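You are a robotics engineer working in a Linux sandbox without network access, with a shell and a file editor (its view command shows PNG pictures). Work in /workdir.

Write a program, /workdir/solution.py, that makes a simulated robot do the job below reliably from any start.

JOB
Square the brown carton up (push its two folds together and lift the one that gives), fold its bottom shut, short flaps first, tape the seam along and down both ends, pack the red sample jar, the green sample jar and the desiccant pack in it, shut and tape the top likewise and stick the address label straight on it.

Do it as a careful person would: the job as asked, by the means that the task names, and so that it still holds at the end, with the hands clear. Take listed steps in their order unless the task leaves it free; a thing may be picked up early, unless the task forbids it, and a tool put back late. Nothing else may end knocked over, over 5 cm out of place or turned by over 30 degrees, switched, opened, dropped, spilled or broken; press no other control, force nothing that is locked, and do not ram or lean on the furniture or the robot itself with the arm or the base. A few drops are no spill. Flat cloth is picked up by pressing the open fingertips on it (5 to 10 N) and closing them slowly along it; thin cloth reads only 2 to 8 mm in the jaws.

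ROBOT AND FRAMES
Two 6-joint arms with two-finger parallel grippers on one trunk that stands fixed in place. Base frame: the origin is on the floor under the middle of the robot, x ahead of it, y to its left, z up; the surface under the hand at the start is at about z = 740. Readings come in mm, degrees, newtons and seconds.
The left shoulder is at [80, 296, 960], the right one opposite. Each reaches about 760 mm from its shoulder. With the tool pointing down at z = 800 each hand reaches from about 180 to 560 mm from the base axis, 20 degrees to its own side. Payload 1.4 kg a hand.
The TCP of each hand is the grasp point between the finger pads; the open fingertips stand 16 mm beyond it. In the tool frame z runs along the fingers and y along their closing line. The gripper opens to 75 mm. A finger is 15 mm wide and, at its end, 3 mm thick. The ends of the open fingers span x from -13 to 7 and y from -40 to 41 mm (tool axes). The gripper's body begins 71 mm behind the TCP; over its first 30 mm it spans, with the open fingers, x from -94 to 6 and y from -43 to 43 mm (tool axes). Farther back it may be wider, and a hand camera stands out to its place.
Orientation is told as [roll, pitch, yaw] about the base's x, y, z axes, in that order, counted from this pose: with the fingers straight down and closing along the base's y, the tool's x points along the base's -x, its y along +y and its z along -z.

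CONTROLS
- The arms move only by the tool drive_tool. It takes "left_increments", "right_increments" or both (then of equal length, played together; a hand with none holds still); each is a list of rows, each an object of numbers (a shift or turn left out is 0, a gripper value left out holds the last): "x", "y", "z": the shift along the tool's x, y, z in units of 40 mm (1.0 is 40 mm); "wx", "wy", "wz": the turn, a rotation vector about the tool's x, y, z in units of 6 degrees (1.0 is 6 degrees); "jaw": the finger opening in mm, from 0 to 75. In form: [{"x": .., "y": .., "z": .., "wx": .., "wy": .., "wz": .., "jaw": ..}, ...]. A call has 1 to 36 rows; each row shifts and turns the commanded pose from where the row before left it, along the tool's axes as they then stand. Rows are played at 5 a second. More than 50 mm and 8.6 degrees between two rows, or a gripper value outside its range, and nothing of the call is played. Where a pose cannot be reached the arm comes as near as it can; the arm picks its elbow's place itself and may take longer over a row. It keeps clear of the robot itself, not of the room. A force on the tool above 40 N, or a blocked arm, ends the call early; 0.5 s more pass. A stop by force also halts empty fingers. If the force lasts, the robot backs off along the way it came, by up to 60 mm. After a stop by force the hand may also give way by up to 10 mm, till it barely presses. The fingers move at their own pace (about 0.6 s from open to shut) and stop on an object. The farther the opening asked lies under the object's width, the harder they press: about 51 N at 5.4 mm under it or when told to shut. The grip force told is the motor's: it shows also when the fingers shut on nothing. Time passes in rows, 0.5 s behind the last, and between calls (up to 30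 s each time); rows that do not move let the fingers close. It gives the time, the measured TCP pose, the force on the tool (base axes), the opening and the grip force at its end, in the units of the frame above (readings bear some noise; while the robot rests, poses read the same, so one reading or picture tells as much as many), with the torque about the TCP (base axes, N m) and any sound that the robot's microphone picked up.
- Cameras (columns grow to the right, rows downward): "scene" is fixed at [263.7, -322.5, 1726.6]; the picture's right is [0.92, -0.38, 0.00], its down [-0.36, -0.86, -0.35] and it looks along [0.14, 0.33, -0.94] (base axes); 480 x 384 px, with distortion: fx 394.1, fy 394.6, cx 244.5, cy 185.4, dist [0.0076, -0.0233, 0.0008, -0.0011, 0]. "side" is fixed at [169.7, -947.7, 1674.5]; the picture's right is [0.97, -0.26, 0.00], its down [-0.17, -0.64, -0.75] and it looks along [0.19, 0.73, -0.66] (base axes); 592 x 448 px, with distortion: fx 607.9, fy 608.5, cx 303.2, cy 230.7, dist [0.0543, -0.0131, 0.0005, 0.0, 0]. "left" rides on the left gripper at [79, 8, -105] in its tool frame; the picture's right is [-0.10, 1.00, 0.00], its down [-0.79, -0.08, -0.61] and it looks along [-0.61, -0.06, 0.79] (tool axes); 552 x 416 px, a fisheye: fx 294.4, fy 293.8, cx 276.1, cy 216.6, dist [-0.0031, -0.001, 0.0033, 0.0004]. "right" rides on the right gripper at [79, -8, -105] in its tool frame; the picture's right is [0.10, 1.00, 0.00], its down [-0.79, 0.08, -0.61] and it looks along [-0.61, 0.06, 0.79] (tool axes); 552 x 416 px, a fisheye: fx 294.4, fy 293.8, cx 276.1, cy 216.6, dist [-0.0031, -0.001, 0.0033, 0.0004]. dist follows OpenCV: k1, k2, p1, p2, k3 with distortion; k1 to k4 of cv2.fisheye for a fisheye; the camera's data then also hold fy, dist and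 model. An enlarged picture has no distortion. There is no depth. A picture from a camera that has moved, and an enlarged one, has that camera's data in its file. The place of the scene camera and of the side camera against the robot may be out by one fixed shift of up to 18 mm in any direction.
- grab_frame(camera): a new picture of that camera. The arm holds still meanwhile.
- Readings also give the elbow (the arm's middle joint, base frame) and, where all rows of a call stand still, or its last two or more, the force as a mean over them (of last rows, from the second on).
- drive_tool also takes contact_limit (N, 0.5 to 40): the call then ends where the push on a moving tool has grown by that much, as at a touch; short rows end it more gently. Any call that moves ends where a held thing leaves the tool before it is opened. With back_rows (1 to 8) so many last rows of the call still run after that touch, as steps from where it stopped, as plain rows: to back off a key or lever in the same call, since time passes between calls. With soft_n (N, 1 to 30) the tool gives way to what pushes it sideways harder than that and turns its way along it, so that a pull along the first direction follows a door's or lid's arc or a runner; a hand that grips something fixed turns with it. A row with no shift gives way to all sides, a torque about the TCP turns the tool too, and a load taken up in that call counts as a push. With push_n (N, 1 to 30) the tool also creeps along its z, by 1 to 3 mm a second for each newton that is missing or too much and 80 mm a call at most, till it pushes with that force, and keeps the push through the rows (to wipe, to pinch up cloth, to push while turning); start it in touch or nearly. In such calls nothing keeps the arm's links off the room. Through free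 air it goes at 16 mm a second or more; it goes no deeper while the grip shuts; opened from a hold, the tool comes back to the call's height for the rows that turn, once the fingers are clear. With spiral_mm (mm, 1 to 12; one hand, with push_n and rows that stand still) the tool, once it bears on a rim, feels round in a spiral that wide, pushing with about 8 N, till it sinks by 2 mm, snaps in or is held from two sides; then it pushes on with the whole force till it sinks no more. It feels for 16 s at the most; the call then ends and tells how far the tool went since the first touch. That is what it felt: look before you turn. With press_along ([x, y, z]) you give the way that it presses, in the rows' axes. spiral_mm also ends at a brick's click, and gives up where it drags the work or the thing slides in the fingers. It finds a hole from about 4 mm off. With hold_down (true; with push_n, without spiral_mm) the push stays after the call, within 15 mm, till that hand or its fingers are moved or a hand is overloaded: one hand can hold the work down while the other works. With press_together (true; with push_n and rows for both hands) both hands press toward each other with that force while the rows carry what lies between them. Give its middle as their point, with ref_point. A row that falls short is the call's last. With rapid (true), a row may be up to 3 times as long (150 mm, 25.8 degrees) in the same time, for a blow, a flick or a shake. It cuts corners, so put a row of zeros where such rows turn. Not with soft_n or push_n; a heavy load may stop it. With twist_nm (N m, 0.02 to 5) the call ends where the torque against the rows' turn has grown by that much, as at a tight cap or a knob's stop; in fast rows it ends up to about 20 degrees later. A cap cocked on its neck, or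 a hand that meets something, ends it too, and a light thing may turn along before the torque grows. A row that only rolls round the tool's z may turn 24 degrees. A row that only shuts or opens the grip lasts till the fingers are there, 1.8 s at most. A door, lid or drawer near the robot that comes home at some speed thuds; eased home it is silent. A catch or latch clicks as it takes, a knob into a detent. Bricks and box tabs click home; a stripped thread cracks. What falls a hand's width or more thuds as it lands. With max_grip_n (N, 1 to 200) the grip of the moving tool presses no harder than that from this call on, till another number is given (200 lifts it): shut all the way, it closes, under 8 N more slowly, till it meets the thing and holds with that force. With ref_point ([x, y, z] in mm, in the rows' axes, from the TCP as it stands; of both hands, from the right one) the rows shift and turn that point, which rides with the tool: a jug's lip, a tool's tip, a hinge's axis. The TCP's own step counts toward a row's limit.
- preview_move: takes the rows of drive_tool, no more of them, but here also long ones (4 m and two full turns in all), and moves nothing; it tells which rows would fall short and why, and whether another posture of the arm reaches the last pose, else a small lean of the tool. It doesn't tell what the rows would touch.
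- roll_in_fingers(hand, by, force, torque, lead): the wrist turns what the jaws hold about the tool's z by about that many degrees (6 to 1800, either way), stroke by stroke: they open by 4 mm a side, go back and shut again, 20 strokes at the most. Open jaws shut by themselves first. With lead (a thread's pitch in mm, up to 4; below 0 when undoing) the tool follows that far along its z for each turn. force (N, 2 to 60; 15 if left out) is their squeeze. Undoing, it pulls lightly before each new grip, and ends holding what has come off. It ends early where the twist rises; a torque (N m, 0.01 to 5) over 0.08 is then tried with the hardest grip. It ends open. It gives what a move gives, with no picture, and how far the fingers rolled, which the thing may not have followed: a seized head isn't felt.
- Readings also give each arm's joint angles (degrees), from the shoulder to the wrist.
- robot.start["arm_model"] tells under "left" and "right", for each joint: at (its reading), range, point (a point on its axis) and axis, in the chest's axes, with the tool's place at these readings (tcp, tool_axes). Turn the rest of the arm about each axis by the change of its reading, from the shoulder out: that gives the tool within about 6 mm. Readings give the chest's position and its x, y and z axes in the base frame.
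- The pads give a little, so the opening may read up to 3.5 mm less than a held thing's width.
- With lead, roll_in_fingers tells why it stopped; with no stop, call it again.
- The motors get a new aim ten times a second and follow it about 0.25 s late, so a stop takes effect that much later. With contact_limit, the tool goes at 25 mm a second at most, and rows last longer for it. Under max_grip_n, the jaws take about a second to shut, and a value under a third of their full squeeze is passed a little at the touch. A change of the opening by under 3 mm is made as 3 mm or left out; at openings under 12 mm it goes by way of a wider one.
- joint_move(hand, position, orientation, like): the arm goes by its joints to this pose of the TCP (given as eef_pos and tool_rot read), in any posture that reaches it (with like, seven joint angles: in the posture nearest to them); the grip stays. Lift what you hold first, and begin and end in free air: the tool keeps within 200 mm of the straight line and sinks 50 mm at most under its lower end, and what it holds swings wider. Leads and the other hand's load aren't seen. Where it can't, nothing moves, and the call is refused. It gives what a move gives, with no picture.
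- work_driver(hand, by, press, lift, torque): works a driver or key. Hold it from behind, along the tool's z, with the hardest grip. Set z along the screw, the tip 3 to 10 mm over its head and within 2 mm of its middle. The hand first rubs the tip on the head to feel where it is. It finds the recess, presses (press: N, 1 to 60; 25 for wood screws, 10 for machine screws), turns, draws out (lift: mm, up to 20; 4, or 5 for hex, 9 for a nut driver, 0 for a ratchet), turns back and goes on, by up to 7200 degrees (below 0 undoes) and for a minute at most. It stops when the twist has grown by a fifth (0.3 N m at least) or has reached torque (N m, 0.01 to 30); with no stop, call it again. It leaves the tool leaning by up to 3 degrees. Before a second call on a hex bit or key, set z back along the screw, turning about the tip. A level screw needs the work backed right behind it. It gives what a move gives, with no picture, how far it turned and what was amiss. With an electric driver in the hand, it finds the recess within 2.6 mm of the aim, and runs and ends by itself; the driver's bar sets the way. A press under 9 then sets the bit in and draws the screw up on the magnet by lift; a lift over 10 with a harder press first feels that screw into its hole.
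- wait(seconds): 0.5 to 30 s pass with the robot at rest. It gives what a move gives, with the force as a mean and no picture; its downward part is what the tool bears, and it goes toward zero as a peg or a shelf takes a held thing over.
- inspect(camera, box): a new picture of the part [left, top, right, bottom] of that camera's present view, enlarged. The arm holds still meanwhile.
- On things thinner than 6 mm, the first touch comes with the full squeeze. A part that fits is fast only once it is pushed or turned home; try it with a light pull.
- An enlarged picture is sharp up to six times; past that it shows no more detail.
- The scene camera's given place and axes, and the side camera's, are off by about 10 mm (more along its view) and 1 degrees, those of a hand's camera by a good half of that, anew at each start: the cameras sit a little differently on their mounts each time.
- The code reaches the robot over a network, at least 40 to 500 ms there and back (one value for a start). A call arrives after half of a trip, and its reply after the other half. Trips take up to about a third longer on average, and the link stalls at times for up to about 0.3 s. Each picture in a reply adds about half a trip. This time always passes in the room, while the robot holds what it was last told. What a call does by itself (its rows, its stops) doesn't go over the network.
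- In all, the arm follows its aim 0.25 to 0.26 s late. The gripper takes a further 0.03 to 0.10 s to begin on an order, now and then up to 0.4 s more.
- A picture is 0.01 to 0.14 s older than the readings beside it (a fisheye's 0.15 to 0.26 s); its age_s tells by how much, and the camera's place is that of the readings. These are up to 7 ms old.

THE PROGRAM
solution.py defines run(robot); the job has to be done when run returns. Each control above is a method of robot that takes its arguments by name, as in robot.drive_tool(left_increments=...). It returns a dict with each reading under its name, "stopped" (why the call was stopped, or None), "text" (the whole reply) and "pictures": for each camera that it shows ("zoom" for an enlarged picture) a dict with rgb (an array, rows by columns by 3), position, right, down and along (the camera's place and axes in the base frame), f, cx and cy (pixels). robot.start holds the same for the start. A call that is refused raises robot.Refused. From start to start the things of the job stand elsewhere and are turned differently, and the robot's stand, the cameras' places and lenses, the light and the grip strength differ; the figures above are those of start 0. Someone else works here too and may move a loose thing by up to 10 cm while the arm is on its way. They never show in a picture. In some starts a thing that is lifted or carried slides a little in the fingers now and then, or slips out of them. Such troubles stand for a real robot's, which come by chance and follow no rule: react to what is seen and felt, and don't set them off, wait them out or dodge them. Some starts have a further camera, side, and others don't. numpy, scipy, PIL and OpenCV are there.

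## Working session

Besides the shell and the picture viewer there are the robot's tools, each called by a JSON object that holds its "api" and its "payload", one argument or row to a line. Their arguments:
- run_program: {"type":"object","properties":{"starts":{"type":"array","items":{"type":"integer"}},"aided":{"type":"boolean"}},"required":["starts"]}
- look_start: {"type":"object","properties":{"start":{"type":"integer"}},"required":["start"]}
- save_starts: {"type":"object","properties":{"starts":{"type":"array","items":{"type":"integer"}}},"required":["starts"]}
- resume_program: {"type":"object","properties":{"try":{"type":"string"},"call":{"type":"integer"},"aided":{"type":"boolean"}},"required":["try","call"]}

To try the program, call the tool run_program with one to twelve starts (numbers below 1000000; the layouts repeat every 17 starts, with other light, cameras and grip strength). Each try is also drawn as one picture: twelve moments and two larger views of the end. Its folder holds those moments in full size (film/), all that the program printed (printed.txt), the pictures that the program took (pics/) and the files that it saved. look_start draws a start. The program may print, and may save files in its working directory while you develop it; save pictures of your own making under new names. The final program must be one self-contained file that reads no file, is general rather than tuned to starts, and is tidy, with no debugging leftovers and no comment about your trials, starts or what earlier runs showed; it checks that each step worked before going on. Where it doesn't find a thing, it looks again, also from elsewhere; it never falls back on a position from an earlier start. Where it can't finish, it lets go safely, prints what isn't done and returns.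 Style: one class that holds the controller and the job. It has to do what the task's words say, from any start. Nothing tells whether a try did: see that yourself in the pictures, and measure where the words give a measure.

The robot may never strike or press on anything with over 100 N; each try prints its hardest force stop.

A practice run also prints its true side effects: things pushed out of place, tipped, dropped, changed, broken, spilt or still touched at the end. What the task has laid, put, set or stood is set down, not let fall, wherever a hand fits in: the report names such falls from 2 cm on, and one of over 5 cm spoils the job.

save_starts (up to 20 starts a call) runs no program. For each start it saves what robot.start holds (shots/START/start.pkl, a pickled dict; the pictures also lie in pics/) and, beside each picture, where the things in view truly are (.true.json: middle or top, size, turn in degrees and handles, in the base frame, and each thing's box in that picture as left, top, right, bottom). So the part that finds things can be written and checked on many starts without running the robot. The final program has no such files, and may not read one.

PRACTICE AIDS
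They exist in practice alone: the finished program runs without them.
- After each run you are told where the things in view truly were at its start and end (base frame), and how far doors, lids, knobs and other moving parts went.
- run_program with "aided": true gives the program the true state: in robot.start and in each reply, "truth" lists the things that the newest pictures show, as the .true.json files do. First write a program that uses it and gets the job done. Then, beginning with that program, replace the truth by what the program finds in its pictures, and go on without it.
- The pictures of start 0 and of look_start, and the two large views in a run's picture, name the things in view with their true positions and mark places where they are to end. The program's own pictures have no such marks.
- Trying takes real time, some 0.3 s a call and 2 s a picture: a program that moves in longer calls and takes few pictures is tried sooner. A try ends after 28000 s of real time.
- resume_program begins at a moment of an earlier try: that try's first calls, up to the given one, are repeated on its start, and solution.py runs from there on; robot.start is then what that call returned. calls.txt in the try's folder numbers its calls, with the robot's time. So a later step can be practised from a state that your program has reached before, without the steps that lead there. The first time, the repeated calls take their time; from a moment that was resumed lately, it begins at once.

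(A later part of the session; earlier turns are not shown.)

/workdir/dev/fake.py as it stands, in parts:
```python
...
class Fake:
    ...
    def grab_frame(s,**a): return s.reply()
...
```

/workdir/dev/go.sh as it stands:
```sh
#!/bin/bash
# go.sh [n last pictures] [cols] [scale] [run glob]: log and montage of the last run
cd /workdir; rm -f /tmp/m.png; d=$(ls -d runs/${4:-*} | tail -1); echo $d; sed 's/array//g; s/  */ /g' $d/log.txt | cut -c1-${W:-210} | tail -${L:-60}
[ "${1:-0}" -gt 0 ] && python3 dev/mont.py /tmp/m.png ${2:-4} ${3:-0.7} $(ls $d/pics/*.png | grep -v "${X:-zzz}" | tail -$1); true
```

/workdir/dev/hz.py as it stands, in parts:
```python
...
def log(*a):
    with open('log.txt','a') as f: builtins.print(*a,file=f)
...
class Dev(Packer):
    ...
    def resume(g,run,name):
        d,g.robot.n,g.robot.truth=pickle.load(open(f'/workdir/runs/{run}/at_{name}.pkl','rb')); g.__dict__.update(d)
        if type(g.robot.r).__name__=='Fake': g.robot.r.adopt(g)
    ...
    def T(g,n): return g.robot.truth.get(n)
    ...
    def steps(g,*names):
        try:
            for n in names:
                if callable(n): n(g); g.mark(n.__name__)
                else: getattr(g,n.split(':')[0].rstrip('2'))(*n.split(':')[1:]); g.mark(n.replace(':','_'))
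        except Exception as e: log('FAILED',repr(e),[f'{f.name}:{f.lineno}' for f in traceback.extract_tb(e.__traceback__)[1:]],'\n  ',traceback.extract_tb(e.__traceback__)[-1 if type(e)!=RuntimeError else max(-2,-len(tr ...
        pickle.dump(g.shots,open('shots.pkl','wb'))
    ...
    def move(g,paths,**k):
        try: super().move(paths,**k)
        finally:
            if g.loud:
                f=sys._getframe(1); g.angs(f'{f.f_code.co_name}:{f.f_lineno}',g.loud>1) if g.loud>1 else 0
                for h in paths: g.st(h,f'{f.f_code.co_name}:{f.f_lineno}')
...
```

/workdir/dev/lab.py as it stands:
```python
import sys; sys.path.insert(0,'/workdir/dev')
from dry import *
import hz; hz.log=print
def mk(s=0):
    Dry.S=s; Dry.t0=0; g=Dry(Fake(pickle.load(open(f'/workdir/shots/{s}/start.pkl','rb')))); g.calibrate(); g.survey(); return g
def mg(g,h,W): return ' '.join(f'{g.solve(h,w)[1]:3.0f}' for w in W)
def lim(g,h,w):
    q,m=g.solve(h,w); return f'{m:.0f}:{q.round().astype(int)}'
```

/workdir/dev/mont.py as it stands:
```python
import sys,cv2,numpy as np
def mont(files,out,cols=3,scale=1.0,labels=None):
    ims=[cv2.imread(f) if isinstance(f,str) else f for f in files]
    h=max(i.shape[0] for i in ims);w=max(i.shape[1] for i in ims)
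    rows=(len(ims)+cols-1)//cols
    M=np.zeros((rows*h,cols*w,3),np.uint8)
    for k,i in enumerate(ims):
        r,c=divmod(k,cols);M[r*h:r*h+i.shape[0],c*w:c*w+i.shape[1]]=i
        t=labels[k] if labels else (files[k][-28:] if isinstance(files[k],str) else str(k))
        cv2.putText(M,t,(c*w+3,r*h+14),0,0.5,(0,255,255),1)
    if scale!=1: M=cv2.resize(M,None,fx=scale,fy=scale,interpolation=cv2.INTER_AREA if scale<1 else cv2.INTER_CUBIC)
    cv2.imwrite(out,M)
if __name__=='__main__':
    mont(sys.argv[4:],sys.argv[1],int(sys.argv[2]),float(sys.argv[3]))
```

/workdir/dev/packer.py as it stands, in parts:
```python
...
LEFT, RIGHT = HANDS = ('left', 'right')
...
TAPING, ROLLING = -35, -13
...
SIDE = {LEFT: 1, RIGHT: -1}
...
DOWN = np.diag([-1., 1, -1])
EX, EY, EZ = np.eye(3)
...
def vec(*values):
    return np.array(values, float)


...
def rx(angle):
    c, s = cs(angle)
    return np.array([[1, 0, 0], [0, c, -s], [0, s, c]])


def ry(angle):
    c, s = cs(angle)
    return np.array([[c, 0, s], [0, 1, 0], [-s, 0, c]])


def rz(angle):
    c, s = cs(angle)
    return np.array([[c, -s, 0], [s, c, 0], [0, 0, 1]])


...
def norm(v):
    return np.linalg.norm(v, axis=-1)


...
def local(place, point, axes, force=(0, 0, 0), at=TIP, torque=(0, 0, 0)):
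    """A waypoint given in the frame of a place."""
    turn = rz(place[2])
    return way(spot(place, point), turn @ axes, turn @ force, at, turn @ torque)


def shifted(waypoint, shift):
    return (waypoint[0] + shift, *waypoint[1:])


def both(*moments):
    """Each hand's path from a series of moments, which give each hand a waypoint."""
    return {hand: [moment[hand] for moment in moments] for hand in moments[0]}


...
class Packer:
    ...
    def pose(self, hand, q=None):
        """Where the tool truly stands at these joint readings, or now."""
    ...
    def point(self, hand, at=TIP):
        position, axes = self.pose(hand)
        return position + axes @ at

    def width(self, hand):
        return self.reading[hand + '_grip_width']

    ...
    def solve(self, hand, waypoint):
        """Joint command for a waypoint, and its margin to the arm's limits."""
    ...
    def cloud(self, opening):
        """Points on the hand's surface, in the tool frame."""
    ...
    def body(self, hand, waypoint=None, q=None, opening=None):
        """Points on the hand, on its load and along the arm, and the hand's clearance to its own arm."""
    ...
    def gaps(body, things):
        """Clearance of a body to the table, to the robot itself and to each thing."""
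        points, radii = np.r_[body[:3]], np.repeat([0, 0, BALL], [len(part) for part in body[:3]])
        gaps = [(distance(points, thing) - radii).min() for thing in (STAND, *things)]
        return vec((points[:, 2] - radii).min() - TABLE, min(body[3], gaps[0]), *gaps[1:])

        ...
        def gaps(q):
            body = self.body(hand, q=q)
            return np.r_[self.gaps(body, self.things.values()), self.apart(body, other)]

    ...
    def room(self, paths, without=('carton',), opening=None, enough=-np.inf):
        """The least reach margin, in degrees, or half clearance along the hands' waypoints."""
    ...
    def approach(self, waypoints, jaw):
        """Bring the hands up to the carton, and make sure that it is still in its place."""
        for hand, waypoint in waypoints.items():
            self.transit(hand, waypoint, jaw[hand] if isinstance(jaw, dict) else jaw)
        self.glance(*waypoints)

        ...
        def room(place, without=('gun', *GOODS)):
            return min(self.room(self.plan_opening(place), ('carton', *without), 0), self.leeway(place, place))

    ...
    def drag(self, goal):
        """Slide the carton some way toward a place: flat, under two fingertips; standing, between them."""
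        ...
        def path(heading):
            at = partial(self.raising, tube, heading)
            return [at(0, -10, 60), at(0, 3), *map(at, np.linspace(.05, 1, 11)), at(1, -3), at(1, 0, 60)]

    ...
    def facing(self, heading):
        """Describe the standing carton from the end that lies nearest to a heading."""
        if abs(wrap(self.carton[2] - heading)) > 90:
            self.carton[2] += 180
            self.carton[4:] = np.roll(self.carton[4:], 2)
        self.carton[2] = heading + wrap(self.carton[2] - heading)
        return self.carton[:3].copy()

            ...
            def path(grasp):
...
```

{"api": "resume_program", "payload": {
  "try": "079_start0",
  "call": 258,
  "aided": true
}}

```text
start 0: the program ran to its end; ended at 570 s after 50 calls; force stops 0; side effects: none; picture: runs/082_start0/film.png
truly, at the start (base frame, mm): brown carton middle [412.0, -70.0, 742.0], turned -90.0 degrees; red sample jar middle [300.0, 237.0, 760.0], turned 121.0 degrees; brown carton inside top [367.0, -70.0, 823.0], turned -90.0 degrees; green sample jar middle [424.0, 189.0, 760.0], turned -6.0 degrees; desiccant pack middle [430.0, 304.0, 752.0], turned -174.0 degrees; address label middle [527.0, 190.0, 815.0], turned -90.0 degrees; brown carton left bottom flap middle [325.0, -35.0, 748.0], turned to 0.0 degrees (shut 90.0, open 0.0); brown carton front bottom flap middle [321.0, -70.0, 742.0], turned to 0.0 degrees (shut 90.0, open 0.0); brown carton left wall middle [412.0, -35.0, 748.0], turned to 2.0 degrees (shut 90.0, open 0.0); brown carton back bottom flap middle [321.0, -230.0, 751.0], turned to 0.0 degrees (shut 90.0, open 0.0); brown carton right bottom flap middle [324.0, -265.0, 745.0], turned to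 -0.0 degrees (shut 90.0, open 0.0); brown carton back wall middle [412.0, -230.0, 751.0], turned to 178.0 degrees (shut 90.0, open 0.0); brown carton left top flap middle [499.0, -35.0, 748.0], turned to 0.0 degrees (shut 90.0, open 0.0); brown carton front top flap middle [503.0, -70.0, 742.0], turned to 0.0 degrees (shut 90.0, open 0.0); brown carton right wall middle [412.0, -265.0, 745.0], turned to 2.0 degrees (shut 90.0, open 0.0); brown carton back top flap middle [503.0, -230.0, 751.0], turned to 0.0 degrees (shut 90.0, open 0.0)
truly, at the end (base frame, mm): brown carton middle [438.0, -202.0, 871.0], turned -17.0 degrees; red sample jar middle [300.0, 237.0, 760.0], turned 121.0 degrees; brown carton inside top [461.0, -124.0, 916.0], turned -17.0 degrees; green sample jar middle [424.0, 189.0, 760.0], turned -6.0 degrees; desiccant pack middle [430.0, 304.0, 752.0], turned -174.0 degrees; address label middle [527.0, 190.0, 815.0], turned -90.0 degrees; brown carton back wall middle [490.0, -47.0, 871.0], turned to 92.1 degrees (shut 90.0, open 0.0); brown carton back bottom flap middle [478.0, -86.0, 922.0], turned to 89.9 degrees (shut 90.0, open 0.0); brown carton front bottom flap middle [449.0, -163.0, 922.0], turned to 90.0 degrees (shut 90.0, open 0.0); brown carton front top flap middle [438.0, -202.0, 780.0], turned to 0.2 degrees (shut 90.0, open 0.0); brown carton back top flap middle [490.0, -48.0, 780.0], turned to 1.2 degrees (shut 90.0, open 0.0); brown carton right bottom flap middle [537.0, -145.0, 918.0], turned to 89.7 degrees (shut 90.0, open 0.0); brown carton left bottom flap middle [390.0, -104.0, 918.0], turned to 89.7 degrees (shut 90.0, open 0.0); brown carton right wall middle [576.0, -158.0, 871.0], turned to 87.9 degrees (shut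 90.0, open 0.0); brown carton left wall middle [352.0, -91.0, 871.0], turned to 87.9 degrees (shut 90.0, open 0.0); brown carton right top flap middle [576.0, -158.0, 784.0], turned to -0.0 degrees (shut 90.0, open 0.0)
truly, parts that move: brown carton left bottom flap turns from 90 (shut) to 0 (open) degrees: 0 at the start, 0 to 90 on the way, 89.7 at the end; brown carton front bottom flap turns from 90 (shut) to 0 (open) degrees: 0 at the start, 0 to 90.2 on the way, 90 at the end; brown carton left wall turns from 90 (shut) to 0 (open) degrees: 2 at the start, 2 to 88 on the way, 87.9 at the end; brown carton back bottom flap turns from 90 (shut) to 0 (open) degrees: 0 at the start, 0 to 90.3 on the way, 89.9 at the end; brown carton right bottom flap turns from 90 (shut) to 0 (open) degrees: -0 at the start, -0 to 90 on the way, 89.7 at the end; brown carton back wall turns from 90 (shut) to 0 (open) degrees: 178 at the start, 92 to 178 on the way, 92.1 at the end; brown carton left top flap turns from 90 (shut) to 0 (open) degrees: 0 at the start, 0 to 0 on the way, 0 at the end; brown carton front top flap turns from 90 (shut) to 0 (open) degrees: 0 at the start, 0 to 0.8 on the way, 0.2 at the end
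```

```bash
cd /workdir && L=60 W=170 bash dev/go.sh 0
```

```text
runs/082_start0
down 2 up=0 rot=0 | l z=846 e=[ 1. 1. -4.] F=[ 3. 10. 0.] | r z=852 e=[-1. -2. 2.] F=[-3. -9. 2.]
down 4 up=0 rot=0 | l z=831 e=[ -3. 2. -18.] F=[3. 9. 1.] | r z=852 e=[-1. -2. 1.] F=[-4. -8. 3.]
down 6 up=0 rot=0 | l z=816 e=[ -7. 4. -32.] F=[2. 8. 2.] | r z=849 e=[-2. -2. -2.] F=[-2. -8. 6.]
lift up=19 rot=-0 | l z=863 e=[ 2. 1. -9.] F=[ 3. 9. -2.] | r z=868 e=[-2. -2. -5.] F=[ -2. -10. -4.]
shake up=18 rot=0 | l z=864 e=[ 3. 1. -8.] F=[10. 6. -4.] | r z=868 e=[-3. -1. -6.] F=[-2. -8. -2.]
slow up=18 rot=0 | l z=864 e=[ 1. 1. -9.] F=[ 6. 10. -3.] | r z=868 e=[-2. -2. -5.] F=[ -1. -10. -6.]
 6 up=24 rot=6 | l z=873 e=[ 1. 1. -8.] F=[ 3. 10. -2.] | r z=873 e=[-5. -1. -8.] F=[-4. -8. -4.]
 12 up=0 rot=0 | l z=884 e=[ 2. 1. -7.] F=[ 2. 9. -3.] | r z=889 e=[-2. -2. -3.] F=[-3. -9. -4.]
both up=17 rot=0 | l z=866 e=[ 2. 1. -7.] F=[ 1. 10. -1.] | r z=870 e=[-3. -1. -4.] F=[ -2. -10. -3.]
 6 up=22 rot=7 | l z=875 e=[ 2. 0. -6.] F=[ 7. 9. -4.] | r z=876 e=[-7. -0. -6.] F=[-3. -8. -5.]
 12 up=1 rot=0 | l z=884 e=[ 2. -0. -7.] F=[ 6. 7. -4.] | r z=889 e=[-4. -1. -3.] F=[-3. -9. -3.]
hard up=16 rot=1 | l z=868 e=[ 2. -0. -5.] F=[ 7. 14. -2.] | r z=868 e=[-2. -2. -5.] F=[ -3. -14. -4.]
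 6 up=24 rot=7 | l z=877 e=[ 3. -0. -4.] F=[ 8. 13. -4.] | r z=876 e=[-6. -1. -6.] F=[ -5. -12. -3.]
 12 up=0 rot=0 | l z=888 e=[ 3. -0. -4.] F=[ 6. 12. -2.] | r z=888 e=[-4. -1. -4.] F=[ -4. -13. -3.]
== test call 308 t=570.2
```

```bash
cd /workdir && cat > solution.py <<'E'
import sys; sys.path.insert(0,'/workdir/dev')
from hz import *
def test(g):
    start=g.facing(ROLLING)
    def squeeze(angle, height, force=10, out=0, weight=0, both_=0, x=0):
        axes = {LEFT: ry(45+angle*both_) @ rx(-90) @ DOWN @ ry(-35), RIGHT: ry(27 + angle) @ rx(90) @ DOWN @ ry(-30)}
        return {hand: local(start, (x, side * (83.4 + out), height), axes[hand], (0, -side * force, weight), (1, 0, 16)) for hand, side in SIDE.items()}
    def show(t,cam='scene'):
        g.robot.grab_frame(camera=cam); z=lambda n:g.T(n)['centre'][2]
        a,b=z('left wall'),z('right wall'); log(t,f'up={(a+b)/2-871:.0f} rot={np.degrees(np.arcsin((a-b)/233)):.0f} tilt',g.T('carton')['tilt'],g.T('carton')['yaw'],*[f"| {h[0]} z={g.point(h)[2]:.0f} e={(g.pose(h)[0]-g.target[h][0]).round()} F={vec(*g.reading[h+'_ft_force']).round()}" for h in HANDS],g.width(RIGHT))
        return (a+b)/2-871
    def grab(f=10,jaw=60,a=0,z=130):
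        g.move(squeeze(a,z,0,20),jaw={LEFT:0,RIGHT:jaw}); g.move(both(squeeze(a, z, 0, -1), squeeze(a, z,f)), step=6, hold=2)
    def loose():
        g.move({h:(g.target[h][0],g.target[h][1],np.zeros(6)) for h in HANDS}); g.move({h:shifted(g.target[h],rz(start[2])@EY*20*SIDE[h]) for h in HANDS})
    g.approach(squeeze(0, 130, 0, 35), {LEFT: 0, RIGHT: 60})
    for a in (0,15,45):
        grab(a=a)
        for w in (3,6): g.move({RIGHT:squeeze(a,130,weight=-w)[RIGHT]},step=4,hold=1); show(f'a={a} down {w}')
        loose()
    grab(); g.move(squeeze(0,170,weight=.7),step=4); show('lift'); g.robot.grab_frame(camera='right')
    for a in range(4,20):
        g.move(squeeze(a,170,weight=.7))
        if show(a,'side')<3: break
    g.robot.grab_frame(camera='right'); g.robot.grab_frame(camera='left')
def run(robot):
    g=Dev(robot); g.resume('079_start0','258')
    g.steps(test)
E
```

```text
(no output)
```

{"api": "resume_program", "payload": {
  "try": "079_start0",
  "call": 258,
  "aided": true
}}

```text
start 0: the program ran to its end; ended at 571 s after 67 calls; force stops 0; side effects: parcel is still touched; parcel back is still touched; parcel front bottom is still touched; picture: runs/083_start0/film.png
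truly, at the start (base frame, mm): brown carton middle [412.0, -70.0, 742.0], turned -90.0 degrees; red sample jar middle [300.0, 237.0, 760.0], turned 121.0 degrees; brown carton inside top [367.0, -70.0, 823.0], turned -90.0 degrees; green sample jar middle [424.0, 189.0, 760.0], turned -6.0 degrees; desiccant pack middle [430.0, 304.0, 752.0], turned -174.0 degrees; address label middle [527.0, 190.0, 815.0], turned -90.0 degrees; brown carton left bottom flap middle [325.0, -35.0, 748.0], turned to 0.0 degrees (shut 90.0, open 0.0); brown carton front bottom flap middle [321.0, -70.0, 742.0], turned to 0.0 degrees (shut 90.0, open 0.0); brown carton left wall middle [412.0, -35.0, 748.0], turned to 2.0 degrees (shut 90.0, open 0.0); brown carton back bottom flap middle [321.0, -230.0, 751.0], turned to 0.0 degrees (shut 90.0, open 0.0); brown carton right bottom flap middle [324.0, -265.0, 745.0], turned to -0.0 degrees (shut 90.0, open 0.0); brown carton back wall middle [412.0, -230.0, 751.0], turned to 178.0 degrees (shut 90.0, open 0.0); brown carton left top flap middle [499.0, -35.0, 748.0], turned to 0.0 degrees (shut 90.0, open 0.0); brown carton front top flap middle [503.0, -70.0, 742.0], turned to 0.0 degrees (shut 90.0, open 0.0); brown carton right wall middle [412.0, -265.0, 745.0], turned to 2.0 degrees (shut 90.0, open 0.0); brown carton back top flap middle [503.0, -230.0, 751.0], turned to 0.0 degrees (shut 90.0, open 0.0)
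truly, at the end (base frame, mm): brown carton middle [425.0, -192.0, 871.0], turned -27.0 degrees; red sample jar middle [300.0, 237.0, 760.0], turned 121.0 degrees; brown carton inside top [459.0, -124.0, 925.0], turned -27.0 degrees; green sample jar middle [424.0, 189.0, 760.0], turned -6.0 degrees; desiccant pack middle [430.0, 304.0, 752.0], turned -174.0 degrees; address label middle [527.0, 190.0, 815.0], turned -90.0 degrees; brown carton back wall middle [503.0, -49.0, 891.0], turned to 92.1 degrees (shut 90.0, open 0.0); brown carton front bottom flap middle [441.0, -161.0, 926.0], turned to 90.0 degrees (shut 90.0, open 0.0); brown carton back bottom flap middle [482.0, -91.0, 936.0], turned to 89.9 degrees (shut 90.0, open 0.0); brown carton right bottom flap middle [530.0, -159.0, 927.0], turned to 89.7 degrees (shut 90.0, open 0.0); brown carton back top flap middle [508.0, -40.0, 800.0], turned to 1.2 degrees (shut 90.0, open 0.0); brown carton left bottom flap middle [393.0, -92.0, 927.0], turned to 89.7 degrees (shut 90.0, open 0.0); brown carton front top flap middle [430.0, -182.0, 780.0], turned to -0.0 degrees (shut 90.0, open 0.0); brown carton right wall middle [568.0, -173.0, 881.0], turned to 87.9 degrees (shut 90.0, open 0.0); brown carton left wall middle [360.0, -68.0, 881.0], turned to 87.9 degrees (shut 90.0, open 0.0); brown carton left top flap middle [365.0, -58.0, 794.0], turned to 0.0 degrees (shut 90.0, open 0.0)
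truly, parts that move: brown carton left bottom flap turns from 90 (shut) to 0 (open) degrees: 0 at the start, 0 to 90 on the way, 89.7 at the end; brown carton front bottom flap turns from 90 (shut) to 0 (open) degrees: 0 at the start, 0 to 90.2 on the way, 90 at the end; brown carton left wall turns from 90 (shut) to 0 (open) degrees: 2 at the start, 2 to 88 on the way, 87.9 at the end; brown carton back bottom flap turns from 90 (shut) to 0 (open) degrees: 0 at the start, 0 to 90.3 on the way, 89.9 at the end; brown carton right bottom flap turns from 90 (shut) to 0 (open) degrees: -0 at the start, -0 to 90 on the way, 89.7 at the end; brown carton back wall turns from 90 (shut) to 0 (open) degrees: 178 at the start, 92 to 178 on the way, 92.1 at the end; brown carton left top flap turns from 90 (shut) to 0 (open) degrees: 0 at the start, 0 to 0 on the way, 0 at the end; brown carton front top flap turns from 90 (shut) to 0 (open) degrees: 0 at the start, -0.1 to 0.8 on the way, -0 at the end
```

```bash
cd /workdir && L=60 W=170 bash dev/go.sh 4 2 1.0
```

```text
runs/083_start0
a=0 down 3 up=1 rot=0 tilt 90 -17.0 | l z=875 e=[4. 1. 7.] F=[ 4. 11. 2.] | r z=870 e=[-1. -1. 1.] F=[-3. -9. 2.] 60.4
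a=0 down 6 up=0 rot=0 tilt 90 -17.0 | l z=875 e=[3. 0. 7.] F=[3. 9. 0.] | r z=868 e=[-1. -2. -0.] F=[ -3. -10. 6.] 60.5
a=15 down 3 up=1 rot=0 tilt 90 -16.0 | l z=872 e=[2. 1. 4.] F=[ 1. 10. -0.] | r z=859 e=[-2. -1. -8.] F=[ -3. -10. 1.] 60.4
a=15 down 6 up=5 rot=0 tilt 87 -14.0 | l z=872 e=[-0. -2. 4.] F=[1. 9. 1.] | r z=843 e=[ -5. -3. -23.] F=[-2. -9. 1.] 60.4
a=45 down 3 up=1 rot=0 tilt 90 -17.0 | l z=872 e=[ 1. -0. 4.] F=[3. 9. 1.] | r z=857 e=[ -3. -2. -10.] F=[-2. -8. 0.] 60.4
a=45 down 6 up=10 rot=0 tilt 83 -15.0 | l z=873 e=[-4. -4. 5.] F=[2. 7. 1.] | r z=838 e=[ -8. -4. -27.] F=[-3. -6. 2.] 60.4
lift up=32 rot=1 tilt 91 -18.0 | l z=902 e=[ 3. 1. -6.] F=[ 5. 8. -2.] | r z=905 e=[-1. -1. -4.] F=[-1. -9. -6.] 60.3
4 up=29 rot=5 tilt 92 -19.0 | l z=901 e=[ 3. 1. -7.] F=[ 4. 9. -2.] | r z=902 e=[-5. 0. -6.] F=[-4. -9. -3.] 60.3
5 up=29 rot=6 tilt 91 -18.0 | l z=901 e=[ 3. 1. -7.] F=[ 4. 9. -2.] | r z=902 e=[-4. 0. -6.] F=[-3. -8. -1.] 60.3
6 up=28 rot=7 tilt 91 -18.0 | l z=902 e=[ 3. 1. -6.] F=[ 4. 9. -1.] | r z=901 e=[-4. 0. -7.] F=[-2. -9. -6.] 60.3
7 up=29 rot=8 tilt 92 -19.0 | l z=902 e=[ 3. 1. -6.] F=[ 4. 8. -1.] | r z=902 e=[-5. 1. -6.] F=[-3. -9. -4.] 60.3
8 up=29 rot=9 tilt 92 -18.0 | l z=902 e=[ 3. 1. -6.] F=[ 4. 10. -1.] | r z=901 e=[-5. 1. -7.] F=[-4. -9. -4.] 60.3
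9 up=10 rot=0 tilt 83 -25.0 | l z=903 e=[ 1. -1. -5.] F=[ 4. 7. -1.] | r z=901 e=[-9. 4. -7.] F=[-4. -8. -4.] 60.5
10 up=10 rot=0 tilt 83 -25.0 | l z=904 e=[ 2. -2. -4.] F=[ 4. 8. -2.] | r z=901 e=[-9. 4. -7.] F=[-4. -8. -4.] 60.6
11 up=10 rot=0 tilt 83 -25.0 | l z=904 e=[ 2. -2. -4.] F=[ 4. 8. -1.] | r z=901 e=[-9. 5. -7.] F=[-5. -8. -3.] 60.6
12 up=9 rot=0 tilt 83 -25.0 | l z=904 e=[ 3. -1. -4.] F=[ 4. 8. -1.] | r z=901 e=[-9. 5. -6.] F=[-5. -8. -3.] 60.6
13 up=9 rot=0 tilt 83 -26.0 | l z=905 e=[ 3. -1. -3.] F=[ 4. 9. -1.] | r z=902 e=[-10. 5. -6.] F=[-4. -8. -3.] 60.6
14 up=10 rot=0 tilt 83 -26.0 | l z=905 e=[ 3. -1. -3.] F=[ 4. 8. -1.] | r z=902 e=[-11. 6. -5.] F=[-6. -8. -2.] 60.7
15 up=10 rot=0 tilt 83 -26.0 | l z=905 e=[ 3. -1. -3.] F=[ 5. 9. -1.] | r z=902 e=[-11. 6. -5.] F=[-6. -8. -2.] 60.6
16 up=10 rot=0 tilt 83 -26.0 | l z=906 e=[ 3. -1. -2.] F=[ 4. 9. -1.] | r z=904 e=[-11. 6. -4.] F=[-5. -9. -1.] 60.6
17 up=10 rot=0 tilt 83 -26.0 | l z=906 e=[ 3. -1. -2.] F=[ 4. 9. -2.] | r z=903 e=[-11. 7. -4.] F=[-5. -8. -4.] 60.6
18 up=10 rot=0 tilt 83 -27.0 | l z=906 e=[ 4. -0. -2.] F=[ 4. 8. -1.] | r z=904 e=[-11. 7. -4.] F=[-6. -8. -2.] 60.7
19 up=10 rot=0 tilt 83 -27.0 | l z=907 e=[ 4. -0. -1.] F=[ 5. 8. -1.] | r z=904 e=[-11. 7. -4.] F=[ -4. -10. -3.] 60.6
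== test call 325 t=570.7
```

View /tmp/m.png

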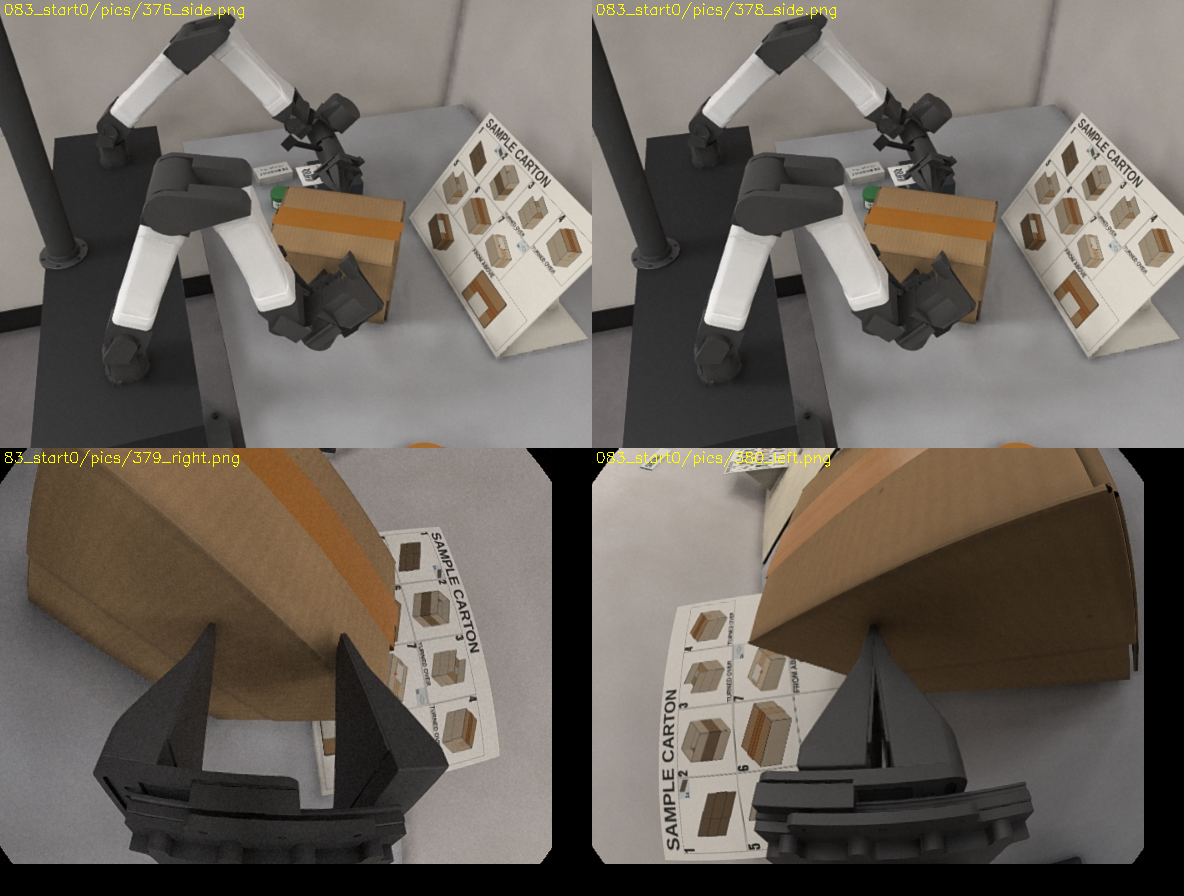

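```bash
cd /workdir && cat > solution.py <<'E'
import sys; sys.path.insert(0,'/workdir/dev')
from hz import *
def test(g):
    start=g.facing(ROLLING)
    def at(h,roll,tilt,sway=0,force=10,out=0,down=0):
        s=SIDE[h]; return local(start,(0,s*(83.4+out),135),ry(roll)@rx(-90*s)@DOWN@ry(-tilt)@rx(sway),(0,-s*force,-down),(1 if tilt>0 else -7,0,16))
    base={LEFT:(45,35,0,0),RIGHT:(27,30,0,60)}
    g.approach({h:at(h,*base[h][:3],0,30) for h in HANDS},{LEFT:0,RIGHT:60})
    T=[(RIGHT,*t) for t in [(27,30,0,60),(27,30,3,60),(27,30,-3,60),(27,30,0,0),(27,30,0,20),(27,42,0,60),(33,42,0,60),(33,30,0,60),(39,30,0,60),(39,30,2,60),(39,30,-2,60),(45,15,0,60),(60,30,3,60),(60,30,-3,60),(90,12,0,60),(90,30,0,60),(90,30,0,0),(115,20,0,60)]]
    T+=[(LEFT,*t) for t in [(45,35,0,0),(45,35,0,60),(45,35,4,0),(45,35,-4,0),(30,30,0,0),(18,32,0,0),(18,32,0,60),(45,20,0,0),(90,25,0,0),(90,25,0,60)]]
    for h,*t in T:
        P=base|{h:t}
        def W(*a,**k): return {u:at(u,*P[u][:3],*a,**k) for u in HANDS}
        if min(g.solve(u,w)[1] for m in(W(0,25),W(),W(down=4)) for u,w in m.items())<1: log(h,t,'no reach'); continue
        g.move(W(0,25),jaw={u:P[u][3] for u in HANDS},hold=2); g.move(both(W(0,-1),W()),step=6,hold=1); z=g.point(h)[2]
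        g.move({h:W(down=4)[h]},step=4,hold=1); R=g.pose(h)[1]
        log(h[0],t,f'slid {z-g.point(h)[2]:.0f} Fz={g.reading[h+"_ft_force"][2]}','z-row',R[2].round(2).tolist(),'n-row',(rz(start[2])[:,1]@R).round(2).tolist())
        g.move({h:W()[h]}); g.move(both(W(0,0),W(0,25)))
def run(robot):
    g=Dev(robot); g.resume('079_start0','258')
    g.steps(test)
E
python3 dev/dry.py 0 | grep -v slid
```

```text
-- start 0
  tight test 15 {'l:feeder': 1}
  tight test 15 {'l:feeder': 0}
  tight test 15 {'l:feeder': -8}
```

{"api": "resume_program", "payload": {
  "try": "079_start0",
  "call": 258,
  "aided": false
}}

```text
start 0: the program ran to its end; ended at 747 s after 144 calls; force stops 0; side effects: none; picture: runs/084_start0/film.png
truly, at the start (base frame, mm): brown carton middle [412.0, -70.0, 742.0], turned -90.0 degrees; red sample jar middle [300.0, 237.0, 760.0], turned 121.0 degrees; brown carton inside top [367.0, -70.0, 823.0], turned -90.0 degrees; green sample jar middle [424.0, 189.0, 760.0], turned -6.0 degrees; desiccant pack middle [430.0, 304.0, 752.0], turned -174.0 degrees; address label middle [527.0, 190.0, 815.0], turned -90.0 degrees; brown carton left bottom flap middle [325.0, -35.0, 748.0], turned to 0.0 degrees (shut 90.0, open 0.0); brown carton front bottom flap middle [321.0, -70.0, 742.0], turned to 0.0 degrees (shut 90.0, open 0.0); brown carton left wall middle [412.0, -35.0, 748.0], turned to 2.0 degrees (shut 90.0, open 0.0); brown carton back bottom flap middle [321.0, -230.0, 751.0], turned to 0.0 degrees (shut 90.0, open 0.0); brown carton right bottom flap middle [324.0, -265.0, 745.0], turned to -0.0 degrees (shut 90.0, open 0.0); brown carton back wall middle [412.0, -230.0, 751.0], turned to 178.0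 degrees (shut 90.0, open 0.0); brown carton left top flap middle [499.0, -35.0, 748.0], turned to 0.0 degrees (shut 90.0, open 0.0); brown carton front top flap middle [503.0, -70.0, 742.0], turned to 0.0 degrees (shut 90.0, open 0.0); brown carton right wall middle [412.0, -265.0, 745.0], turned to 2.0 degrees (shut 90.0, open 0.0); brown carton back top flap middle [503.0, -230.0, 751.0], turned to 0.0 degrees (shut 90.0, open 0.0)
truly, at the end (base frame, mm): brown carton middle [455.0, -207.0, 871.0], turned -17.0 degrees; red sample jar middle [300.0, 237.0, 760.0], turned 121.0 degrees; brown carton inside top [478.0, -129.0, 916.0], turned -17.0 degrees; green sample jar middle [424.0, 189.0, 760.0], turned -6.0 degrees; desiccant pack middle [430.0, 304.0, 752.0], turned -174.0 degrees; address label middle [527.0, 190.0, 815.0], turned -90.0 degrees; brown carton back wall middle [508.0, -52.0, 871.0], turned to 92.3 degrees (shut 90.0, open 0.0); brown carton back bottom flap middle [496.0, -91.0, 923.0], turned to 89.4 degrees (shut 90.0, open 0.0); brown carton front bottom flap middle [467.0, -168.0, 922.0], turned to 89.8 degrees (shut 90.0, open 0.0); brown carton front top flap middle [455.0, -207.0, 780.0], turned to 0.2 degrees (shut 90.0, open 0.0); brown carton back top flap middle [508.0, -52.0, 780.0], turned to 0.1 degrees (shut 90.0, open 0.0); brown carton left bottom flap middle [408.0, -109.0, 918.0], turned to 89.7 degrees (shut 90.0, open 0.0); brown carton right bottom flap middle [555.0, -150.0, 918.0], turned to 89.7 degrees (shut 90.0, open 0.0); brown carton left wall middle [369.0, -96.0, 871.0], turned to 87.7 degrees (shut 90.0, open 0.0); brown carton right wall middle [593.0, -163.0, 871.0], turned to 87.7 degrees (shut 90.0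, open 0.0); brown carton left top flap middle [369.0, -96.0, 784.0], turned to 0.0 degrees (shut 90.0, open 0.0)
truly, parts that move: brown carton left bottom flap turns from 90 (shut) to 0 (open) degrees: 0 at the start, 0 to 90 on the way, 89.7 at the end; brown carton front bottom flap turns from 90 (shut) to 0 (open) degrees: 0 at the start, 0 to 90.2 on the way, 89.8 at the end; brown carton left wall turns from 90 (shut) to 0 (open) degrees: 2 at the start, 2 to 88 on the way, 87.7 at the end; brown carton back bottom flap turns from 90 (shut) to 0 (open) degrees: 0 at the start, 0 to 90.3 on the way, 89.4 at the end; brown carton right bottom flap turns from 90 (shut) to 0 (open) degrees: -0 at the start, -0 to 90 on the way, 89.7 at the end; brown carton back wall turns from 90 (shut) to 0 (open) degrees: 178 at the start, 92 to 178 on the way, 92.3 at the end; brown carton left top flap turns from 90 (shut) to 0 (open) degrees: 0 at the start, 0 to 0 on the way, 0 at the end; brown carton front top flap turns from 90 (shut) to 0 (open) degrees: 0 at the start, 0 to 0.8 on the way, 0.2 at the end
```

```bash
cd /workdir && L=60 W=170 bash dev/go.sh 0
```

```text
runs/084_start0
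r [27, 30, 0, 60] slid 1 Fz=5.5 z-row [0.39, 0.89, -0.22] n-row [0.5, -0.0, 0.87]
r [27, 30, 3, 60] slid 1 Fz=3.5 z-row [0.4, 0.88, -0.27] n-row [0.5, 0.04, 0.86]
r [27, 30, -3, 60] slid 1 Fz=3.6 z-row [0.38, 0.91, -0.17] n-row [0.5, -0.04, 0.87]
r [27, 30, 0, 0] slid 1 Fz=3.3 z-row [0.39, 0.89, -0.23] n-row [0.5, 0.01, 0.87]
r [27, 30, 0, 20] slid 0 Fz=5.6 z-row [0.39, 0.89, -0.22] n-row [0.49, 0.0, 0.87]
r [27, 42, 0, 60] slid 16 Fz=2.5 z-row [0.38, 0.85, -0.36] n-row [0.68, 0.01, 0.74]
r [33, 42, 0, 60] slid 17 Fz=-0.1 z-row [0.44, 0.79, -0.42] n-row [0.68, 0.01, 0.73]
r [33, 30, 0, 60] slid 0 Fz=6.1 z-row [0.46, 0.85, -0.26] n-row [0.49, 0.0, 0.87]
r [39, 30, 0, 60] slid 15 Fz=2.0 z-row [0.56, 0.75, -0.36] n-row [0.53, 0.01, 0.85]
r [39, 30, 2, 60] slid 15 Fz=0.5 z-row [0.56, 0.73, -0.39] n-row [0.53, 0.04, 0.84]
r [39, 30, -2, 60] slid -0 Fz=3.4 z-row [0.53, 0.8, -0.27] n-row [0.49, -0.03, 0.87]
r [45, 15, 0, 60] slid 0 Fz=5.8 z-row [0.67, 0.72, -0.17] n-row [0.24, 0.0, 0.97]
r [60, 30, 3, 60] slid 12 Fz=1.4 z-row [0.73, 0.45, -0.51] n-row [0.55, 0.05, 0.84]
r [60, 30, -3, 60] slid 16 Fz=-1.7 z-row [0.75, 0.49, -0.46] n-row [0.54, -0.04, 0.84]
r [90, 12, 0, 60] slid 0 Fz=1.9 z-row [0.98, -0.01, -0.22] n-row [0.22, -0.0, 0.98]
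r [90, 30, 0, 60] slid 13 Fz=1.5 z-row [0.84, -0.01, -0.55] n-row [0.55, 0.0, 0.84]
r [90, 30, 0, 0] slid 11 Fz=1.0 z-row [0.83, -0.02, -0.55] n-row [0.55, 0.0, 0.83]
r [115, 20, 0, 60] slid 13 Fz=1.0 z-row [0.83, -0.43, -0.37] n-row [0.4, 0.0, 0.91]
l [45, 35, 0, 0] slid 16 Fz=1.0 z-row [0.59, -0.67, -0.44] n-row [-0.59, 0.01, -0.81]
l [45, 35, 0, 60] slid 13 Fz=1.2 z-row [0.61, -0.66, -0.44] n-row [-0.59, 0.0, -0.81]
l [45, 35, 4, 0] slid 17 Fz=2.5 z-row [0.6, -0.7, -0.39] n-row [-0.59, -0.05, -0.81]
l [45, 35, -4, 0] slid 17 Fz=1.4 z-row [0.59, -0.64, -0.49] n-row [-0.6, 0.06, -0.8]
l [30, 30, 0, 0] slid -1 Fz=5.7 z-row [0.42, -0.88, -0.23] n-row [-0.49, -0.01, -0.87]
l [18, 32, 0, 0] slid -1 Fz=5.9 z-row [0.25, -0.96, -0.14] n-row [-0.52, -0.01, -0.85]
l [18, 32, 0, 60] slid -1 Fz=4.2 z-row [0.25, -0.96, -0.15] n-row [-0.52, -0.01, -0.85]
l [45, 20, 0, 0] slid -0 Fz=5.5 z-row [0.66, -0.72, -0.23] n-row [-0.33, -0.0, -0.94]
l [90, 25, 0, 0] slid 22 Fz=1.3 z-row [0.88, 0.02, -0.48] n-row [-0.48, -0.0, -0.88]
l [90, 25, 0, 60] slid 15 Fz=0.9 z-row [0.88, 0.02, -0.48] n-row [-0.48, 0.0, -0.88]
== test call 402 t=747.3
```

```bash
cd /workdir
cat > /tmp/s1.py <<'E'
import sys; sys.path.insert(0,'/workdir/dev')
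from lab import *
g=mk(0); g.stance=INVERTED; g.things={k:v for k,v in g.things.items() if k in('placard','wall')}
h=RIGHT; sd=-1
print('          ',' '.join(f'{r:6d}' for r in range(0,360,15)))
for pl in (vec(455,-130,-35),vec(455,-130,-22),vec(455,-160,-22),vec(455,-130,-12),vec(455,-160,-12),vec(455,-130,0)):
    row=[]
    for roll in range(0,360,15):
        best=(-9,0)
        for tilt in range(-36,43,3):
            if abs(cs(tilt)[1]*cs(roll)[1])>.22: continue
            W=[local(pl,(0,sd*83.4,z),ry(roll)@rx(-90*sd)@DOWN@ry(-tilt),-sd*8*EY,(1,0,16)) for z in (111,180)]
            best=max(best,(g.room({h:W},opening=60,enough=best[0]),tilt))
        row.append(f'{best[0]:2.0f}/{best[1]:<3d}' if best[0]>0 else '   .  ')
    print(*pl[1:].astype(int),' ',' '.join(row))
E
python3 /tmp/s1.py
```

```text
                0     15     30     45     60     75     90    105    120    135    150    165    180    195    210    225    240    255    270    285    300    315    330    345
-130 -35      .      .      .      .      .      .      .      .      .      .      .    2/33     .      .      .      .      .   13/-12 19/-12 21/-12 18/-12 14/-9  12/-9   7/-12
-130 -22      .      .    8/21  16/18   8/12   3/12     .      .      .    9/18  10/18   4/12     .      .      .   16/-18 15/-12 13/-12 10/-12  8/-12  6/-12  7/-18  3/-15  2/-3 
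-160 -22      .    3/6   17/21  16/18  11/12  10/12  10/12  10/12   9/12  13/18   6/9      .      .      .    3/-15 18/-18  9/-12  8/-12  7/-12  6/-12  5/-12  6/-15    .      .  
-130 -12      .   12/18  17/24  13/18   9/12   9/12  10/12  11/12  11/12     .      .      .      .    2/-9  18/-24 12/-18  5/-12  6/-12  6/-12  6/-12  2/-12    .      .      .  
-160 -12      .   13/27  13/24  11/18   8/12  11/12  12/12   8/12     .      .      .      .      .    3/-18 14/-24  8/-18    .    0/-12  4/-12    .      .      .      .      .  
-130 0    1/18  19/39  10/24  10/18   4/12     .      .      .      .      .      .      .      .   10/-30  5/-24    .      .      .      .      .      .      .      .      .  
```

```bash
cd /workdir && cat > /tmp/s1.py <<'E'
import sys; sys.path.insert(0,'/workdir/dev')
from lab import *
g=mk(0); g.stance=INVERTED; keep=lambda:{k:v for k,v in g.things.items() if k in('placard','wall','feeder')}; g.things=keep()
h=RIGHT; sd=-1
for pl in (vec(455,-130,-35),vec(455,-160,-35),vec(455,-130,-29),vec(455,-160,-29),vec(440,-145,-32)):
  for tilt in (-12,-8):
    row=[]
    for roll in range(230,351,10):
        W=[local(pl,(0,sd*83.4,z),ry(roll)@rx(-90*sd)@DOWN@ry(-tilt),-sd*8*EY,(-7,0,16)) for z in (111,180)]
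        row.append(f"{min(g.solve(h,w)[1] for w in W):3.0f}/{min(g.gaps(g.body(h,w,opening=60),[])[1] for w in W):2.0f}/{g.gaps(g.body(h,W[0],opening=60),[])[0]:<3.0f}")
    print(*pl.astype(int),tilt,' '.join(row))
h=LEFT
for s in (0,3,12,13):
  g=mk(s); g.stance=INVERTED; g.things=keep()
  for head in (-35,-20):
    pl=vec(*g.home,head); res=[]
    for hd,roll in product(range(-135,-44,9),range(-180,180,15)):
        R=aim(hd,78,roll); pts=(g.cloud(0)-TIP)@R.T; far=pts[g.cloud(0)[:,2]<0]
        if (far[:,1]<.08*norm(far)).any(): continue
        W=[local(pl,(0,83.4+o,z),R,-8*EY*(o==0)) for z,o in ((105,0),(115,20),(180,0))]
        res.append((round(g.room({h:W},opening=0,enough=-9)),hd,roll))
    print(s,pl,sorted(res)[::-1][:7])
E
python3 /tmp/s1.py
```

```text
455 -130 -35 -12 -12/35/38   -2/50/34    7/58/31   14/58/32   18/58/34   21/58/32   20/58/31   18/58/34   15/58/38   12/58/45   10/58/54    8/58/60    3/58/57 
455 -130 -35 -8 -19/26/31  -12/38/26   -5/49/23    1/58/23    6/58/25    9/58/23   12/58/23   13/58/26   12/58/31   10/58/39    5/58/49   -1/58/59   -9/58/56 
455 -160 -35 -12  -6/40/38    5/55/34   14/58/31   17/58/32   19/58/34   17/58/32   15/58/31   12/58/34   10/58/38    8/58/45    6/58/54    4/58/60    2/58/57 
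455 -160 -35 -8 -13/30/31   -5/42/26    3/54/23   10/58/23   16/58/25   15/58/23   14/58/23   12/58/26   11/58/31    9/58/39    7/58/49    6/58/59   -2/58/56 
455 -130 -29 -12   0/52/38   11/58/34   19/58/31   20/58/32   18/58/34   15/58/32   13/58/31   11/58/34    9/58/38    7/58/45    5/58/54    3/58/60    1/58/57 
455 -130 -29 -8  -7/44/31    1/58/26    9/58/23   15/58/23   16/58/25   14/58/23   13/58/23   11/58/26   10/58/31    8/58/39    6/58/49    5/58/59    4/58/56 
455 -160 -29 -12   9/58/38   17/58/34   16/58/31   14/58/32   12/58/34   11/58/32    9/58/31    7/58/34    5/58/38    4/58/45    2/58/54   -0/58/60   -2/58/57 
455 -160 -29 -8   2/51/31   12/58/26   12/58/23   11/58/23   10/58/25    9/58/23    7/58/23    6/58/26    5/58/31    4/58/39    3/58/49    1/58/59   -0/58/56 
440 -145 -32 -12  -6/38/38    6/54/34   13/58/31   16/58/32   18/58/34   15/58/32   13/58/31   11/58/34    9/58/38    7/58/45    5/58/54    3/58/60    1/58/57 
440 -145 -32 -8 -14/28/31   -5/41/26    4/53/23   11/58/23   16/58/25   14/58/23   12/58/23   11/58/26    9/58/31    8/58/39    6/58/49    5/58/59    0/58/56 
0 [ 455. -130.  -35.] [(27, -45, -60), (25, -45, -45), (19, -54, -60), (19, -54, -75), (19, -54, -90), (17, -45, -30), (15, -54, -45)]
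0 [ 455. -130.  -20.] [(29, -45, -15), (28, -45, -45), (27, -45, -30), (26, -45, -60), (25, -54, -30), (24, -54, -60), (23, -54, -45)]
3 [ 455. -130.  -35.] [(6, -45, -45), (6, -45, -60), (5, -54, -60), (4, -54, -75), (4, -63, -75), (4, -63, -90), (2, -54, -90)]
3 [ 455. -130.  -20.] [(13, -45, -30), (11, -45, -60), (10, -45, -45), (8, -45, -15), (8, -54, -45), (7, -54, -60), (7, -54, -75)]
12 [ 455. -140.  -35.] [(9, -45, -30), (6, -45, -45), (5, -45, -15), (5, -45, -60), (5, -54, -45), (4, -54, -30), (4, -63, -45)]
12 [ 455. -140.  -20.] [(17, -45, -15), (16, -54, 0), (15, -45, -30), (15, -45, -45), (15, -54, -15), (14, -63, -15), (13, -45, -60)]
13 [ 455. -130.  -35.] [(22, -45, -15), (21, -45, -30), (21, -45, -45), (17, -45, -60), (17, -54, 0), (17, -54, -15), (16, -54, -30)]
13 [ 455. -130.  -20.] [(29, -45, -15), (29, -45, -30), (29, -45, -45), (29, -45, -60), (29, -54, 0), (29, -54, -15), (29, -54, -30)]
```

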